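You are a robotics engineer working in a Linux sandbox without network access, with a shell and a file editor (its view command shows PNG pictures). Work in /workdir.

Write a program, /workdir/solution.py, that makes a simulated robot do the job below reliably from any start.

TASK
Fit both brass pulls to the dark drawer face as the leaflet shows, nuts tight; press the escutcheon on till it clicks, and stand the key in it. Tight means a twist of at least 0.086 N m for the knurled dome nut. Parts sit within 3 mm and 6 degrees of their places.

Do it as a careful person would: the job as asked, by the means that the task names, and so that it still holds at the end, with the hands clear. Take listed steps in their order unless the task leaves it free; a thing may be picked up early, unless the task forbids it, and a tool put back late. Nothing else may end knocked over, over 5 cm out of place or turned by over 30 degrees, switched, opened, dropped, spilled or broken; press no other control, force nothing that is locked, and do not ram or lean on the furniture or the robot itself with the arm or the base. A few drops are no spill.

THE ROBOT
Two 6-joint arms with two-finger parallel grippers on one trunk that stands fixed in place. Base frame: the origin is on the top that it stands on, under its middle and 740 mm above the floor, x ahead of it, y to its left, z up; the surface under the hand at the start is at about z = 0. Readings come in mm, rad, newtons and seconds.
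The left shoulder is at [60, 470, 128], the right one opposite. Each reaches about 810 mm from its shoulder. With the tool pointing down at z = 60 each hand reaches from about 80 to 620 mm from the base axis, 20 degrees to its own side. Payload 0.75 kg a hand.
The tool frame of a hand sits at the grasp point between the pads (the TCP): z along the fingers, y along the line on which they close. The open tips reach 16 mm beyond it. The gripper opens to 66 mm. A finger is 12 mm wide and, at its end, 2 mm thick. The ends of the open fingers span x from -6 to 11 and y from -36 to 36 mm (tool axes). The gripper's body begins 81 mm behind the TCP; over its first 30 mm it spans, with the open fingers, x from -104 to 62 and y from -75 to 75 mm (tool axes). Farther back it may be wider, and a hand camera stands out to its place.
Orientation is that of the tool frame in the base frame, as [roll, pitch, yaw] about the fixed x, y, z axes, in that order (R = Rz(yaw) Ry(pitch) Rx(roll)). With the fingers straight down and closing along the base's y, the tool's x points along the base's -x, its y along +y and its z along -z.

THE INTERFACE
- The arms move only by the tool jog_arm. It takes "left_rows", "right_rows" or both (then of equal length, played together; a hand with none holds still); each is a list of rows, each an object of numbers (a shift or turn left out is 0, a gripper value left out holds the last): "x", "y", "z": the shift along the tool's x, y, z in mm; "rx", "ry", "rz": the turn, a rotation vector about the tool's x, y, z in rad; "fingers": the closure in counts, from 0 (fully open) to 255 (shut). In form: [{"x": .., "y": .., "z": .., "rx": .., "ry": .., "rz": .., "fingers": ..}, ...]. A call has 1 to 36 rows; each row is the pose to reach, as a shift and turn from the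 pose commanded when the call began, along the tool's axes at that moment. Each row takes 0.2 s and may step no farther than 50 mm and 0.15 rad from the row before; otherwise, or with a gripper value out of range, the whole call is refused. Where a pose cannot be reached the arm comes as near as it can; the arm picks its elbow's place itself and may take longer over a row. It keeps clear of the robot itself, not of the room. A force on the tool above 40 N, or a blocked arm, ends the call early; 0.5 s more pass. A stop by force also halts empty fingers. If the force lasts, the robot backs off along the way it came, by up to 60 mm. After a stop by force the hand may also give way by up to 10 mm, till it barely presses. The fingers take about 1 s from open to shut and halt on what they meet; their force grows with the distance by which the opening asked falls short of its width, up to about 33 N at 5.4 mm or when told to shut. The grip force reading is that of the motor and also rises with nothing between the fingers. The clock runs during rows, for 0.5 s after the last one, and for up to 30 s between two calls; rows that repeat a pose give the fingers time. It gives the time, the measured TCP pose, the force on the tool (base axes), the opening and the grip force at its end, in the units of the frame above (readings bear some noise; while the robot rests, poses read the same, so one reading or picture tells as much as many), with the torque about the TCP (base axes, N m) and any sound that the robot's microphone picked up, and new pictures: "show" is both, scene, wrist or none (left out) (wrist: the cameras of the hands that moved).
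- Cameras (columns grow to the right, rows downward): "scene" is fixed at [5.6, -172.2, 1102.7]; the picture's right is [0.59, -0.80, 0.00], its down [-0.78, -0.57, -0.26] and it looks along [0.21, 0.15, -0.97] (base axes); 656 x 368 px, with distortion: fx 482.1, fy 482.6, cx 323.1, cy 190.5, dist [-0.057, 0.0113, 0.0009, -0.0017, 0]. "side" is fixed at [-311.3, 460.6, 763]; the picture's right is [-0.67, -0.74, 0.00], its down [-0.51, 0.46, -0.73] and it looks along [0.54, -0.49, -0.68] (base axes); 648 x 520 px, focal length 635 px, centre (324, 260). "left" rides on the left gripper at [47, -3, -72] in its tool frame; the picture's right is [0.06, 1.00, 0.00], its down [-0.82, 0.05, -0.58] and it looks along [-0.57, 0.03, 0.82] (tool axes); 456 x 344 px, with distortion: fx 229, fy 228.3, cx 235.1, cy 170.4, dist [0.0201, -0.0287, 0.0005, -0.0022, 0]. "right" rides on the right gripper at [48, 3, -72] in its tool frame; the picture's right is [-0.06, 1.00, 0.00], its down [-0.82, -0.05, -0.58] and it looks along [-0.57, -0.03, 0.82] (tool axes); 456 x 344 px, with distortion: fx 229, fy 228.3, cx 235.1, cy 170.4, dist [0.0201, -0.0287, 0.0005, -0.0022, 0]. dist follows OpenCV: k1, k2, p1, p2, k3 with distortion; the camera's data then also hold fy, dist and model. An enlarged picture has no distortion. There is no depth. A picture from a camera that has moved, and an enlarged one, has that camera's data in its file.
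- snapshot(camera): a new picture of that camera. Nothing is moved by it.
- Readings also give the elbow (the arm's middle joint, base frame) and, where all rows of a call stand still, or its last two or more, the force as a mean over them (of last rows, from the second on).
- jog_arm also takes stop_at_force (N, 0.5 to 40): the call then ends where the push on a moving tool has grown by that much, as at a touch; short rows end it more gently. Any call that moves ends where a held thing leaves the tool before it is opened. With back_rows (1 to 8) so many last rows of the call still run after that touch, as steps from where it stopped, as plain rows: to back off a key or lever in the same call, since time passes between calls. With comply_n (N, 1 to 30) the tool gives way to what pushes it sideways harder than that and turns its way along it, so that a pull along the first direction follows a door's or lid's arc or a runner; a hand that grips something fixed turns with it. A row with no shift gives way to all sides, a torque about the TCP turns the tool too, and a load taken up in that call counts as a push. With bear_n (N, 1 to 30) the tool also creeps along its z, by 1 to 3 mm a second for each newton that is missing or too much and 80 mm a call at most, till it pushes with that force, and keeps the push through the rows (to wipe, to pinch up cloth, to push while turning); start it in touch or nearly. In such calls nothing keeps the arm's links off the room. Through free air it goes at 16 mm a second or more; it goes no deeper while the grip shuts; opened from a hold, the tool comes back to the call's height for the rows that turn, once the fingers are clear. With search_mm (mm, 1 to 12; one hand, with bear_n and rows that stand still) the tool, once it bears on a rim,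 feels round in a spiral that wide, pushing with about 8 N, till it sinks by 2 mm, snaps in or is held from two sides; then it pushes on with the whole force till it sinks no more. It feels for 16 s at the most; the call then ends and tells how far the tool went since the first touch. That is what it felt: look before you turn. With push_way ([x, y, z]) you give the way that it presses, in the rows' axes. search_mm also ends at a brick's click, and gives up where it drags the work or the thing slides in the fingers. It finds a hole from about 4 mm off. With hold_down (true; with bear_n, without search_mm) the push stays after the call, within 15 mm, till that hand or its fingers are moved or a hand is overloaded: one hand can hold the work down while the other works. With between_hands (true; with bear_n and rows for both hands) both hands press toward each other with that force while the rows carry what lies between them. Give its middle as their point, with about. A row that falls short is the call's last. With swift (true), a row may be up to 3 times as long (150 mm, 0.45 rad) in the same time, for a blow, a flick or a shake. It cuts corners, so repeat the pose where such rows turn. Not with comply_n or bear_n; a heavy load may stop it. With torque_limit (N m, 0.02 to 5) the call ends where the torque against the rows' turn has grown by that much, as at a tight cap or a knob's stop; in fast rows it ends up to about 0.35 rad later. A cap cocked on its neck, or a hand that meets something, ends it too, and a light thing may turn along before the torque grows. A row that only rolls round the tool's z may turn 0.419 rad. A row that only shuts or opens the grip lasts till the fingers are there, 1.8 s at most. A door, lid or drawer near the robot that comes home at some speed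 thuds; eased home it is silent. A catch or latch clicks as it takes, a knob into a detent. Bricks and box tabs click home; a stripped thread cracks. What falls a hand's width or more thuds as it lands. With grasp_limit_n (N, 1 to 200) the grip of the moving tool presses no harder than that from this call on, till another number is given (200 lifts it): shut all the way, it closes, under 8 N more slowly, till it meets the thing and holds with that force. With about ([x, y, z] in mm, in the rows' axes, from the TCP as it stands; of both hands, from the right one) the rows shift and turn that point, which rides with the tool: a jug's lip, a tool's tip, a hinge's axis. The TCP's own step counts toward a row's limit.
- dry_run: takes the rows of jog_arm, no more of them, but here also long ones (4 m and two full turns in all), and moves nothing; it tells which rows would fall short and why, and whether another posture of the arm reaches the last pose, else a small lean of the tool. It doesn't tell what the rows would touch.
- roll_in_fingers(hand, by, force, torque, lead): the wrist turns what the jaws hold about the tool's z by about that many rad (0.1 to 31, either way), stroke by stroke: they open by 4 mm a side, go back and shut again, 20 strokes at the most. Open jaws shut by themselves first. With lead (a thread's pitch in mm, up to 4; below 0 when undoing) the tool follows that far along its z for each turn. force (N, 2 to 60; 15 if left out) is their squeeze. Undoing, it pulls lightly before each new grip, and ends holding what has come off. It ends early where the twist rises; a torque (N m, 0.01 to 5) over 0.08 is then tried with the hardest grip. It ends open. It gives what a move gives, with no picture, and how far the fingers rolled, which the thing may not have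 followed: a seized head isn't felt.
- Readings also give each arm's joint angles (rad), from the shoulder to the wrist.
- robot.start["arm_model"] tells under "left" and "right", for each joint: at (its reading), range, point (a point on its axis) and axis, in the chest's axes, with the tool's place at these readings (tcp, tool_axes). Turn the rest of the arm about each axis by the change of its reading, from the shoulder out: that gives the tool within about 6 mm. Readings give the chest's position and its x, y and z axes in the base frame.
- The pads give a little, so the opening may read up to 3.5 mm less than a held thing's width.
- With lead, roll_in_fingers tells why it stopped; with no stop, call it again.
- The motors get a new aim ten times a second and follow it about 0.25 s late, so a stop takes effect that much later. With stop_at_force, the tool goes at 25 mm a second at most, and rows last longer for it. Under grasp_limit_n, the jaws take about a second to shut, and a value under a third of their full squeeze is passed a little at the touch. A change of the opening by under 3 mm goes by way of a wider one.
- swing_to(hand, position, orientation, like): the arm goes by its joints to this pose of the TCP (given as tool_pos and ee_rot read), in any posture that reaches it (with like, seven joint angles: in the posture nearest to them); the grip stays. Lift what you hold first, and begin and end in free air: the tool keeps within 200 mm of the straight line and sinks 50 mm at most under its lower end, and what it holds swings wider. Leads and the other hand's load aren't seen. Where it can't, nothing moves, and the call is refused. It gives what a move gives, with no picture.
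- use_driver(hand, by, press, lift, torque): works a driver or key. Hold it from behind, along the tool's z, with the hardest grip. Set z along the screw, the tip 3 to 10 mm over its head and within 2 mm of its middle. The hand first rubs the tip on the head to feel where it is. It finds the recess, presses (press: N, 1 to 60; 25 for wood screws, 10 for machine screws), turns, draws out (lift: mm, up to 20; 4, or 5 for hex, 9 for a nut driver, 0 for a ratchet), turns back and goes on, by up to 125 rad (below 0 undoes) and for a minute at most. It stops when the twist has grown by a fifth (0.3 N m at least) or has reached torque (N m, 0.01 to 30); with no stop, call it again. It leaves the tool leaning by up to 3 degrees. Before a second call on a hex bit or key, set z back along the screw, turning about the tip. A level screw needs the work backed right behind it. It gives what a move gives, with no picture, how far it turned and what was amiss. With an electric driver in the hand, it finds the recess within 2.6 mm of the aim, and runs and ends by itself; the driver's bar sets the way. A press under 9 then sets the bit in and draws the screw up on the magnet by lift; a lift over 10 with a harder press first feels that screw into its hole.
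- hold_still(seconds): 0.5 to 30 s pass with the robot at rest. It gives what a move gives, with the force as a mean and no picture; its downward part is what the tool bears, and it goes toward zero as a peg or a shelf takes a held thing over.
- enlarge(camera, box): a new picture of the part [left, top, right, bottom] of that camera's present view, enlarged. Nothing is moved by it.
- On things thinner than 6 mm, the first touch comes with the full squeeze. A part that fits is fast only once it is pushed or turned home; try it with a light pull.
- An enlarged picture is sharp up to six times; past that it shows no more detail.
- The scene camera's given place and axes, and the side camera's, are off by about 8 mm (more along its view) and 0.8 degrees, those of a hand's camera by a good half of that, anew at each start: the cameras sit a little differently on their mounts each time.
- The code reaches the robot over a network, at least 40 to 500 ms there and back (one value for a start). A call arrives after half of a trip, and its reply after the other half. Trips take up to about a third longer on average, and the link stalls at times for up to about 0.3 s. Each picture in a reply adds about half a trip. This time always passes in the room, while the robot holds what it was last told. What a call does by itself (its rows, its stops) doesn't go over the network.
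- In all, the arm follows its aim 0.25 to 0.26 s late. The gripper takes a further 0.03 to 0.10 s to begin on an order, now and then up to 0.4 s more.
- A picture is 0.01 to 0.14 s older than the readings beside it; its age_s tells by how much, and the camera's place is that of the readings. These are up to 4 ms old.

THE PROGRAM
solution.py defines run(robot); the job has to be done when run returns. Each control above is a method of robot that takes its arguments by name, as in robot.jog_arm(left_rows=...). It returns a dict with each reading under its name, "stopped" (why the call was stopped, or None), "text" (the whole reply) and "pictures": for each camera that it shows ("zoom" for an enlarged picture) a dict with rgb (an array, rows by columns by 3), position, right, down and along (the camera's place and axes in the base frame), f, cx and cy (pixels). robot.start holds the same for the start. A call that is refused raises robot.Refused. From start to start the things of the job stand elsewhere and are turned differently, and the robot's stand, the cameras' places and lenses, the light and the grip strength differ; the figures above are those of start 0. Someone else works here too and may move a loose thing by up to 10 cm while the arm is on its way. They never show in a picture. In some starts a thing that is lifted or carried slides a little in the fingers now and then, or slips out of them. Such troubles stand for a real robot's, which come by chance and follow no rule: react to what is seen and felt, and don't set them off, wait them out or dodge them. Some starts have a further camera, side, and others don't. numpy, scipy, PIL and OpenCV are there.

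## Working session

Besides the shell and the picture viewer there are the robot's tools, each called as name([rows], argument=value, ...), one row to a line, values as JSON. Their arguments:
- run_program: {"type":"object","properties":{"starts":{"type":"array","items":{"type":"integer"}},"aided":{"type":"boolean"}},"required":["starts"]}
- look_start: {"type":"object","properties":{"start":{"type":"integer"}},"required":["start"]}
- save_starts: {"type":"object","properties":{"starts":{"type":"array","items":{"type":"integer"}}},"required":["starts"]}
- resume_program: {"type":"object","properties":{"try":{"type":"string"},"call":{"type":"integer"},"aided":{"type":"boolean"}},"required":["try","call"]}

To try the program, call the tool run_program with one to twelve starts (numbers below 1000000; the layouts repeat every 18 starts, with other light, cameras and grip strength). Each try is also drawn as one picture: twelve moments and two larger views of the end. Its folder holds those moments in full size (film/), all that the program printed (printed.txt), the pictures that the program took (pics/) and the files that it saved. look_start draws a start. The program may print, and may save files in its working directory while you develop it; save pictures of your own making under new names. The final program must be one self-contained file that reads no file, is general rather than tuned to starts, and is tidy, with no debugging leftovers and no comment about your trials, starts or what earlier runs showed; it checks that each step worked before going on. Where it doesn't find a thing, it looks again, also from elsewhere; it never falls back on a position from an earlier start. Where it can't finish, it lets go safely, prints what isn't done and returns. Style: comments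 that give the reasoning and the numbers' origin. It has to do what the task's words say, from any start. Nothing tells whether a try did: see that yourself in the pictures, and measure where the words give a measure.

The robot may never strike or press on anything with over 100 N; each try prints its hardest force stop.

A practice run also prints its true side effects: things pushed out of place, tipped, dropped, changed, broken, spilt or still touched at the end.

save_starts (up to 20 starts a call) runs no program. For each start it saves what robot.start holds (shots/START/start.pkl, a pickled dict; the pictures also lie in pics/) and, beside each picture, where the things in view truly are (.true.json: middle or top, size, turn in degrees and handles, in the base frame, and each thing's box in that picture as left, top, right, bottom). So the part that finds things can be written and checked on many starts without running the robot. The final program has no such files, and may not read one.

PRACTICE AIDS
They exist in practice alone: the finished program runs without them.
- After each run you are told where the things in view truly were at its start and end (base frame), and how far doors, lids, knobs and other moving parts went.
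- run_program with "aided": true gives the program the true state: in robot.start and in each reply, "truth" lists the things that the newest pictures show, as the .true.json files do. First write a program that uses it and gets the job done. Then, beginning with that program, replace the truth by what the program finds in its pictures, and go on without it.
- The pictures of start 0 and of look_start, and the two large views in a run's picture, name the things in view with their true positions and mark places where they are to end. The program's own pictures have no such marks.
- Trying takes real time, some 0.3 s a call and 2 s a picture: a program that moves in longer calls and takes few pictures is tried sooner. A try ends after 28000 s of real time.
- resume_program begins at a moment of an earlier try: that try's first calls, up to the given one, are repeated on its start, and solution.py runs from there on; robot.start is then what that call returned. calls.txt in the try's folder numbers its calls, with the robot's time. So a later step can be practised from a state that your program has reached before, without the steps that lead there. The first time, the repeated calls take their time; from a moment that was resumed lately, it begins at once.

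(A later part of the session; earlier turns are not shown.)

```bash
cd /workdir && ls -la src dev /tmp/e1.py && cat dev/ed.py && wc -l src/* && cat /tmp/e1.py
```

```text
-rw-r--r-- 1 agent agent 12034 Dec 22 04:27 /tmp/e1.py

dev:
total 440
drwxr-xr-x 2 agent agent   4096 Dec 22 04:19 .
drwxr-xr-x 9 agent agent   4096 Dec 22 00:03 ..
-rw-r--r-- 1 agent agent    161 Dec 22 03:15 _only.py
-rw-r--r-- 1 agent agent 107552 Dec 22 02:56 _state.py
-rw-r--r-- 1 agent agent   1254 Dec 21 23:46 a3.py
-rw-r--r-- 1 agent agent    961 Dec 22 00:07 a4.py
-rw-r--r-- 1 agent agent   1952 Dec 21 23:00 base0.py
-rw-r--r-- 1 agent agent    389 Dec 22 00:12 build.py
-rw-r--r-- 1 agent agent    297 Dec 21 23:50 cal0.py
-rw-r--r-- 1 agent agent   1928 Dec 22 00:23 cal8.pkl
-rw-r--r-- 1 agent agent   1670 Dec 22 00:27 cal8.py
-rw-r--r-- 1 agent agent   3922 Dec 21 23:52 core0.py
-rw-r--r-- 1 agent agent   1451 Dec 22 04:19 d1.py
-rw-r--r-- 1 agent agent   1267 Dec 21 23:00 e1.py
-rw-r--r-- 1 agent agent   1128 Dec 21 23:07 e2.py
-rw-r--r-- 1 agent agent   1213 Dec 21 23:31 e3.py
-rw-r--r-- 1 agent agent   2028 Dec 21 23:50 e4.py
-rw-r--r-- 1 agent agent    325 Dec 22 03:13 ed.py
-rw-r--r-- 1 agent agent   1132 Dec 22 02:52 fits.py
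-rw-r--r-- 1 agent agent   1921 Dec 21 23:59 g1.py
-rw-r--r-- 1 agent agent    303 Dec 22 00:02 g2.py
-rw-r--r-- 1 agent agent   1643 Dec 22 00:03 g3.py
-rw-r--r-- 1 agent agent   1300 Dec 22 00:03 g4.py
-rw-r--r-- 1 agent agent   1973 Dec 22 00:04 g5.py
-rw-r--r-- 1 agent agent    218 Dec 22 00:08 g6.py
-rw-r--r-- 1 agent agent   2812 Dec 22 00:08 g7.py
-rw-r--r-- 1 agent agent   1955 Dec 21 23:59 geo.py
-rw-r--r-- 1 agent agent   1605 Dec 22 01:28 harness.py
-rw-r--r-- 1 agent agent   6094 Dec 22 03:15 job.py
-rw-r--r-- 1 agent agent   1687 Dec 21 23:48 joint.py
-rw-r--r-- 1 agent agent   1190 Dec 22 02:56 k1.py
-rw-r--r-- 1 agent agent    713 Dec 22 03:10 k2.py
-rw-r--r-- 1 agent agent   2197 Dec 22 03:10 k3.py
-rw-r--r-- 1 agent agent    617 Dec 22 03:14 k4.py
-rw-r--r-- 1 agent agent   3276 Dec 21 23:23 kin.py
-rw-r--r-- 1 agent agent    589 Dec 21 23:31 kin0.py
-rw-r--r-- 1 agent agent    112 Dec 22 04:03 lg.sh
-rw-r--r-- 1 agent agent   3935 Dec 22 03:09 lib.py
-rw-r--r-- 1 agent agent    379 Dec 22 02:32 only.py
-rw-r--r-- 1 agent agent   1027 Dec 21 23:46 plot.py
-rw-r--r-- 1 agent agent   1346 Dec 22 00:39 res.py
-rw-r--r-- 1 agent agent    527 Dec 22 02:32 resume.py
-rw-r--r-- 1 agent agent   5064 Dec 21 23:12 sfm.py
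-rw-r--r-- 1 agent agent   1233 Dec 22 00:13 t1.py
-rw-r--r-- 1 agent agent   1401 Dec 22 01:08 t10.py
-rw-r--r-- 1 agent agent   1733 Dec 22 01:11 t11.py
-rw-r--r-- 1 agent agent    896 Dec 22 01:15 t12.py
-rw-r--r-- 1 agent agent   1514 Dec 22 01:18 t13.py
-rw-r--r-- 1 agent agent    694 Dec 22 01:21 t14.py
-rw-r--r-- 1 agent agent    225 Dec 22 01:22 t15.py
-rw-r--r-- 1 agent agent    648 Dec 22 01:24 t16.py
-rw-r--r-- 1 agent agent    926 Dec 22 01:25 t17.py
-rw-r--r-- 1 agent agent    850 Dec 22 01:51 t18.py
-rw-r--r-- 1 agent agent    790 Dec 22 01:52 t19.py
-rw-r--r-- 1 agent agent   1137 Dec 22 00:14 t2.py
-rw-r--r-- 1 agent agent   1267 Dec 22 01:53 t20.py
-rw-r--r-- 1 agent agent   1255 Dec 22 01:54 t21.py
-rw-r--r-- 1 agent agent    535 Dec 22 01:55 t22.py
-rw-r--r-- 1 agent agent    614 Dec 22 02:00 t23.py
-rw-r--r-- 1 agent agent   1644 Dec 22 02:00 t24.py
-rw-r--r-- 1 agent agent    461 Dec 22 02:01 t25.py
-rw-r--r-- 1 agent agent   1094 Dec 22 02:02 t26.py
-rw-r--r-- 1 agent agent   3048 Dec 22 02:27 t27.py
-rw-r--r-- 1 agent agent    840 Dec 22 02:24 t28.py
-rw-r--r-- 1 agent agent    338 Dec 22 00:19 t3.py
-rw-r--r-- 1 agent agent   1800 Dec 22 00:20 t4.py
-rw-r--r-- 1 agent agent   1829 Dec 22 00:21 t5.py
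-rw-r--r-- 1 agent agent    856 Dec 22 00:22 t6.py
-rw-r--r-- 1 agent agent    902 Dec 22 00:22 t7.py
-rw-r--r-- 1 agent agent    928 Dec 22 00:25 t8.py
-rw-r--r-- 1 agent agent   1357 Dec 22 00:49 t9.py
-rw-r--r-- 1 agent agent    676 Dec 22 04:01 u1.py
-rw-r--r-- 1 agent agent    571 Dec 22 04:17 u2.py
-rw-r--r-- 1 agent agent    899 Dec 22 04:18 u3.py
-rw-r--r-- 1 agent agent    659 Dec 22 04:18 u4.py
-rw-r--r-- 1 agent agent    788 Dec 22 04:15 vv.py
-rw-r--r-- 1 agent agent   1823 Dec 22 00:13 x1.py
-rw-r--r-- 1 agent agent   4384 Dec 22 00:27 x2.py
-rw-r--r-- 1 agent agent    748 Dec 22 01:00 x3.py
-rw-r--r-- 1 agent agent   1064 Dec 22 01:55 x4.py
-rw-r--r-- 1 agent agent   3485 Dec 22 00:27 xlib.py

src:
total 132
drwxr-xr-x 2 agent agent  4096 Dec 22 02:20 .
drwxr-xr-x 9 agent agent  4096 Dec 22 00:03 ..
-rw-r--r-- 1 agent agent  3777 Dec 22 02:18 10_math.py
-rw-r--r-- 1 agent agent  8734 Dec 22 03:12 20_view.py
-rw-r--r-- 1 agent agent  5223 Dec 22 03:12 30_shapes.py
-rw-r--r-- 1 agent agent  8630 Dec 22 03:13 40_parts.py
-rw-r--r-- 1 agent agent 14891 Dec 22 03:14 50_arm.py
-rw-r--r-- 1 agent agent 11900 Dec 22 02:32 55_room.py
-rw-r--r-- 1 agent agent  7892 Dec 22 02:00 60_calibration.py
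-rw-r--r-- 1 agent agent  8332 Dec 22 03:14 65_finding.py
-rw-r--r-- 1 agent agent  9609 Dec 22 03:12 70_plans.py
-rw-r--r-- 1 agent agent  9118 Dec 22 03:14 80_job.py
-rw-r--r-- 1 agent agent 14212 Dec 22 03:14 90_fitting.py
def sub(p,a,b):
    p='/workdir/src/'+p; s=open(p).read(); assert s.count(a)==1,(p,a[:60],s.count(a)); open(p,'w').write(s.replace(a,b))
def between(p,a,b,new):
    p='/workdir/src/'+p; s=open(p).read(); assert s.count(a)==1,(p,a,s.count(a)); i=s.index(a); j=s.index(b,i) if b else len(s); open(p,'w').write(s[:i]+new+s[j:])
   122 src/10_math.py
   173 src/20_view.py
   124 src/30_shapes.py
   164 src/40_parts.py
   291 src/50_arm.py
   224 src/55_room.py
   159 src/60_calibration.py
   155 src/65_finding.py
   184 src/70_plans.py
   188 src/80_job.py
   325 src/90_fitting.py
  2109 total
import sys; sys.path.insert(0,'/workdir/dev')
from ed import *
A='src/50_arm.py'
sub(A,'''    def jog(self, rows, aim, **options):
        """Plays rows that end at the joint command aim. Tells whether a torque limit ended them."""
        self.read(self.robot.jog_arm(**{self.name + "_rows": rows}, **options))
''','''    def order(self, control, **arguments):
        try:
            self.read(control(**arguments))
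        except self.robot.Refused as refusal:
            raise Trouble(f"the {self.name} arm refused a move: {refusal}") from refusal

    def jog(self, rows, aim, **options):
        """Plays rows that end at the joint command aim. Tells whether a torque limit ended them."""
        self.order(self.robot.jog_arm, **{self.name + "_rows": rows}, **options)
''')
sub(A,'''        self.aim = self.aim_for(self.q, np.zeros(6))
        pose = forward(self.aim).moved(self.shoulder)
        self.read(self.robot.swing_to(
            hand=self.name, like=list(self.reply[self.name + "_joint angles"]), position=pose.p.tolist(),
            orientation=Rotation.from_matrix(pose.R).as_euler("xyz").tolist()))
''','''        aim = self.aim_for(self.q, np.zeros(6))
        pose = forward(aim).moved(self.shoulder)
        self.order(self.robot.swing_to, hand=self.name, like=list(self.reply[self.name + "_joint angles"]),
                   position=pose.p.tolist(), orientation=Rotation.from_matrix(pose.R).as_euler("xyz").tolist())
        self.aim = aim
''')
sub(A,"self.learned += 0.6 *","self.learned += 0.5 *")
s=open(A).read()
a=s.index('    def pinned('); b=s.index('    def relax(')
s=s[:a]+'''    def lifted(self, q, point, height):
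        """The joints q with the shoulder alone turned so that a point rises by that height."""
        q, wanted = q.copy(), self.tool_at(q)(point)[2] + height
        for _ in range(2):
            q[1] += (wanted - self.tool_at(q)(point)[2]) / self.levers(q, point)[2, 1]
        return q

    def poised(self, pose, point, height):
        """The pose from which the shoulder alone lowers a point by that height to the given pose."""
        return self.tool_at(self.lifted(self.solve(pose), point, height))

    def pinned(self, pose, point, slack):
        """Joints that put a point (tool axes) where the pose has it.

        The wrist joints stick and then jump by 0.008 rad, or 1.6 mm at the fingers. Those
        within slack (rad) stay as they are, and the big joints make up for them."""
        q = self.solve(pose)
        q[3:] = np.where(np.abs(q - self.q)[3:] < slack, self.q[3:], q[3:])
        for _ in range(2):
            q[:3] += np.linalg.solve(self.levers(q, point), pose(point) - self.tool_at(q)(point))
        return q

    def settle(self, pose, point, above, within=0.5):
        """Holds a point above where the pose has it, so that the shoulder alone, in
        lowering it, takes it there to within so many mm.

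        The joints move in jerks, so each try lands afresh, about a millimetre off.
        What counts as near enough therefore grows from try to try."""
        window = np.clip(0.6 * above, 1.5, 2.5)
        for allowed in within + 0.08 * np.arange(16):
            goal = self.lifted(self.pinned(pose, point, 0.024 * allowed), point, above)
            height = self.over(pose, point)
            miss = length(self.tool_at(self.lifted(self.q, point, -height))(point) - pose(point))
            if miss < allowed and abs(height - above) < window and np.all(goal[3:] == self.q[3:]):
                return
            # A joint that is good enough is left alone.
            levers = self.levers(goal, point)
            sideways = np.linalg.norm(levers[:2] - np.outer(levers[:2, 1], levers[2]) / levers[2, 1], axis=0)
            for joint in (0, 2):
                if abs(goal - self.q)[joint] * sideways[joint] < 0.65 * allowed:
                    goal[joint] = self.q[joint]
            if abs((goal - self.q)[1] * levers[2, 1]) < window - 0.8 and abs(height - above) < window:
                goal[1] = self.q[1]
            self.follow([goal], rest=3, learn=True)
        raise Trouble(f"the {self.name} arm does not come to rest where it should")

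    def sink(self, depth, point):
        """Lowers a point by the shoulder alone. What it meets holds it back at little force."""
        self.follow(np.linspace(self.q, self.lifted(self.q, point, -depth), 2 + int(abs(depth) / 3))[1:])

    def lower(self, pose, point, push=0.0):
        """Sinks a point to the pose and push mm beyond, unless something holds it up.
        Gives the height that it has left.

        At 450 mm from the shoulder the arm yields about 1 mm to the newton, and less by
        the square nearer in. It goes by stages, none of which can press with over 15 N."""
        stage = np.clip(15 * (self.levers(self.q, point)[2, 1] / 450) ** 2, 3, 20)
        while True:
            height = self.over(pose, point)
            depth = min(height + push, stage)
            self.sink(depth, point)
            if depth < stage or height - self.over(pose, point) < 0.4 * depth:
                return self.over(pose, point)

'''+s[b:]
open(A,'w').write(s)

R='src/55_room.py'
sub(R,'''        # The camera mast at the origin, and the arms' feet.
        self.robot = np.maximum(self.disc((0, 0), 32, TALL), self.disc((0, 0), 50, 80))
        for arm in arms:
            for radius, height in ((102, 30), (70, 85), (48, 170)):
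                self.robot = np.maximum(self.robot, self.disc(arm.shoulder, radius, height))
        self.close, self.near, self.wide = (self.spread(self.robot, by) for by in (0, 8, 22))
''','''        # The camera mast at the origin, and the arms' feet with the berth that the
        # robot itself keeps round them, as dry_run tells it.
        self.robot = np.max([self.disc((0, 0), 32, TALL), self.disc((0, 0), 50, 80)]
                            + [self.disc(arm.shoulder, 104, 150) for arm in arms], axis=0)
        self.close, self.near, self.wide = (self.spread(self.robot, by) for by in (0, 8, 22))
        self.spurned = []       # tool poses at which a grip has failed
''')
sub(R,'''        counts = np.zeros((4,) + self.x.shape)
        for view in views:
            paper = view.grey & (view.light > 0.7 * np.percentile(view.light, 80))
            layers = np.stack([np.ones_like(paper), view.bench, paper, view.warm > 0.17], -1)
            values, plain = view.sample(layers, view.pixels(self.cells))
            counts += np.moveaxis(values, -1, 0) * plain
        seen, bench, paper, wood = counts
''','''        counts = np.zeros((2, 4) + self.x.shape)
        for view in views:
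            paper = view.grey & (view.light > 0.7 * np.percentile(view.light, 80))
            layers = np.stack([np.ones_like(paper), view.bench, paper, view.brown], -1)
            for count, height in zip(counts, (0, TRAY_HEIGHT)):
                values, plain = view.sample(layers, view.pixels(self.cells + UP * height))
                count += np.moveaxis(values, -1, 0) * plain
        seen, bench, paper, _ = counts[0]
        # A tray is where the pictures show brown wood, and not the bench, at both heights.
        sighted, blue, _, brown = counts.sum(0)
        self.trays = np.zeros(self.x.shape)
        for patch in patches(opened((blue < 0.2 * sighted) & (brown > 0.4 * sighted), 3), 800):
            self.trays[patch[:, 1], patch[:, 0]] = TRAY_HEIGHT
''')
sub(R,"self.close, heights, free = self.fixed, np.maximum(self.fixed, self.low), self.bare",
      "self.close, heights, free = np.maximum(self.fixed, self.trays), np.maximum(self.fixed, self.low), self.bare")
sub(R,'''        inside = (heights > 0) & (points[:, 2:] < heights - 4)
''','''        inside = (points[:, 2:] < heights) & (heights > points[:, 2].min() + 4)     # not their floor
''')
sub(R,'''    def in_sight(self''','''    def spurns(self, tool):
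        """Whether the fingers would come down just as they have once failed to."""
        pads = [(3.2, -15, TIPS), (3.2, 15, TIPS)]
        return any(np.linalg.norm(tool(pads)[:, None] - other(pads), axis=2).min(1).max() < 3
                   and angle_between(tool.R[:, 2], other.R[:, 2]) < 0.12 for other in self.spurned)

    def in_sight(self''')

P='src/70_plans.py'
s=open(P).read()
a=s.index('    entry: how far above'); b=s.index('# The hand tips this far')
s=s[:a]+'''    entry: how far above its seat it first meets the studs, lugs, pins or keyhole.
    spare: how much higher the tips may stop and still have a firm hold.
    others: further grips for a flat part whose usual one is barred, as (x, y, heading)."""

    def __init__(self, tips, across, opening, release, shut, entry, spare, others=()):
        self.tips, self.point = np.array(tips, float), np.array([across, 0, TIPS])
        self.opening, self.release, self.shut, self.entry = opening, release, shut, entry
        self.spare, self.others = spare, others

    def holds(self, gap):
        return self.shut[0] < gap < self.shut[1]


HOLDS = {PLATE: Hold((0, 2, -2), 3.2, 64, 60, (36, 53), 21, 2.6, [(-21.5, 2.3, 0), (21.5, 2.3, 0)]),
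         BAIL: Hold((0, -38, -3.3), 3.2, 21, 18, (1, 9.5), 4, 3.2,
                    [(-17.5, -38, 0), (17.5, -38, 0), (-31, -24.5, np.pi / 2), (31, -24.5, np.pi / 2)]),
         COLLAR: Hold((0, 0, 5), 2.2, 34, 28, (9.5, 18.5), 19, 4),
         NUT: Hold((0, 0, 0.7), 0.0, 32, 24, (11, 15), 6.5, 4),
         ESCUTCHEON: Hold((0, 1.4, -1.2), 3.2, 58, 52, (34, 50), 5.5, 2, [(0, 0, np.pi / 2)]),
         KEY: Hold((0, 0, BOW_MIDDLE), 3.2, 44, 40, (21, 28), 19.6, 5)}

'''+s[b:]
open(P,'w').write(s)
sub(P,'''    or, across the axis of a round part that is not upright, to turn that over."""
    if kind is KEY:
        return []
    if not kind.round:
        return [(3 * abs(tilt), placed(pose.R @ hand_axes(yaw, tilt), pivot, pose(HOLDS[kind].tips)))
                for yaw in (0, np.pi) for tilt in (-0.45, -0.25, 0.25, 0.5)
                for pivot in [np.array([3.2 + 3 * np.sign(tilt), 0, TIPS])]]
    heading = angle_about(UP, X_AXIS, pose.R[:, 2])
    found = []
    for yaw, tilt in product((heading, heading + np.pi) if 0.2 < pose.tilt < 2.9 else AROUND, TILTS):
        tool = placed(hand_axes(yaw, tilt), (3.2, 0, TIPS - 4), pose(UP * WAIST[kind]))
        sunk = kind.lowest(pose) + 1 - tool(finger_points(0, [0]))[:, 2].min()
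        found.append((3 * abs(tilt), tool.raised(max(sunk, 0))))
    return found
''','''    or, across the axis of a round part that is not upright, to turn that over. Where
    there is no room for that, the fingers take the part at another place or heading."""
    hold = HOLDS[kind]
    if kind is KEY:
        return []
    if not kind.round:
        return [(3 * abs(tilt) + 0.7 * bool(x or heading),
                 placed(pose.R @ hand_axes(yaw + heading, tilt), (3.2 + 3 * np.sign(tilt), 0, TIPS),
                        pose((x, y, hold.tips[2]))))
                for x, y, heading in [(*hold.tips[:2], 0), *hold.others]
                for yaw in (0, np.pi) for tilt in (-0.45, -0.25, 0, 0.25, 0.5)]
    heading = angle_about(UP, X_AXIS, pose.R[:, 2])
    if 0.2 < pose.tilt < 2.9:
        turns = [(0, heading + yaw, tilt) for yaw in (0, np.pi) for tilt in TILTS]
        turns += [(5, heading + yaw, 0) for yaw in np.radians([-135, -90, -45, 45, 90, 135])]
    else:
        turns = [(0, yaw, tilt) for yaw in AROUND for tilt in TILTS]
    found = []
    for cost, yaw, tilt in turns:
        tool = placed(hand_axes(yaw, tilt), (3.2, 0, TIPS - 4), pose(UP * WAIST[kind]))
        found.append((cost + 3 * abs(tilt), tool.raised(max(kind.lowest(pose) + 1 - lowest_tip(tool), 0))))
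    return found
''')
sub(P,'''def square_grips(kind''','''def lowest_tip(tool):
    return tool(finger_points(0, [0]))[:, 2].min()


def square_grips(kind''')
sub(P,'''        ways += [(cost + room.squeeze(arm, tool, 20), arm, tool) for arm in arms if cost < np.inf]
''','''        if cost < np.inf and not room.spurns(tool):
            ways += [(cost + room.squeeze(arm, tool, 20), arm, tool) for arm in arms]
''')
```

```bash
cd /workdir && grep -l "screws_tight" /tmp/bash_jobs.*/*/* 2>/dev/null | head; ls /tmp/bash_jobs.*/ | tail -5; ls /tmp/bash_jobs.*/$(ls -t /tmp/bash_jobs.*/ | head -1)
```

```text
5fcfb99fe04e
7d03c74e8fff
pid
stderr
stdout
waiter
```

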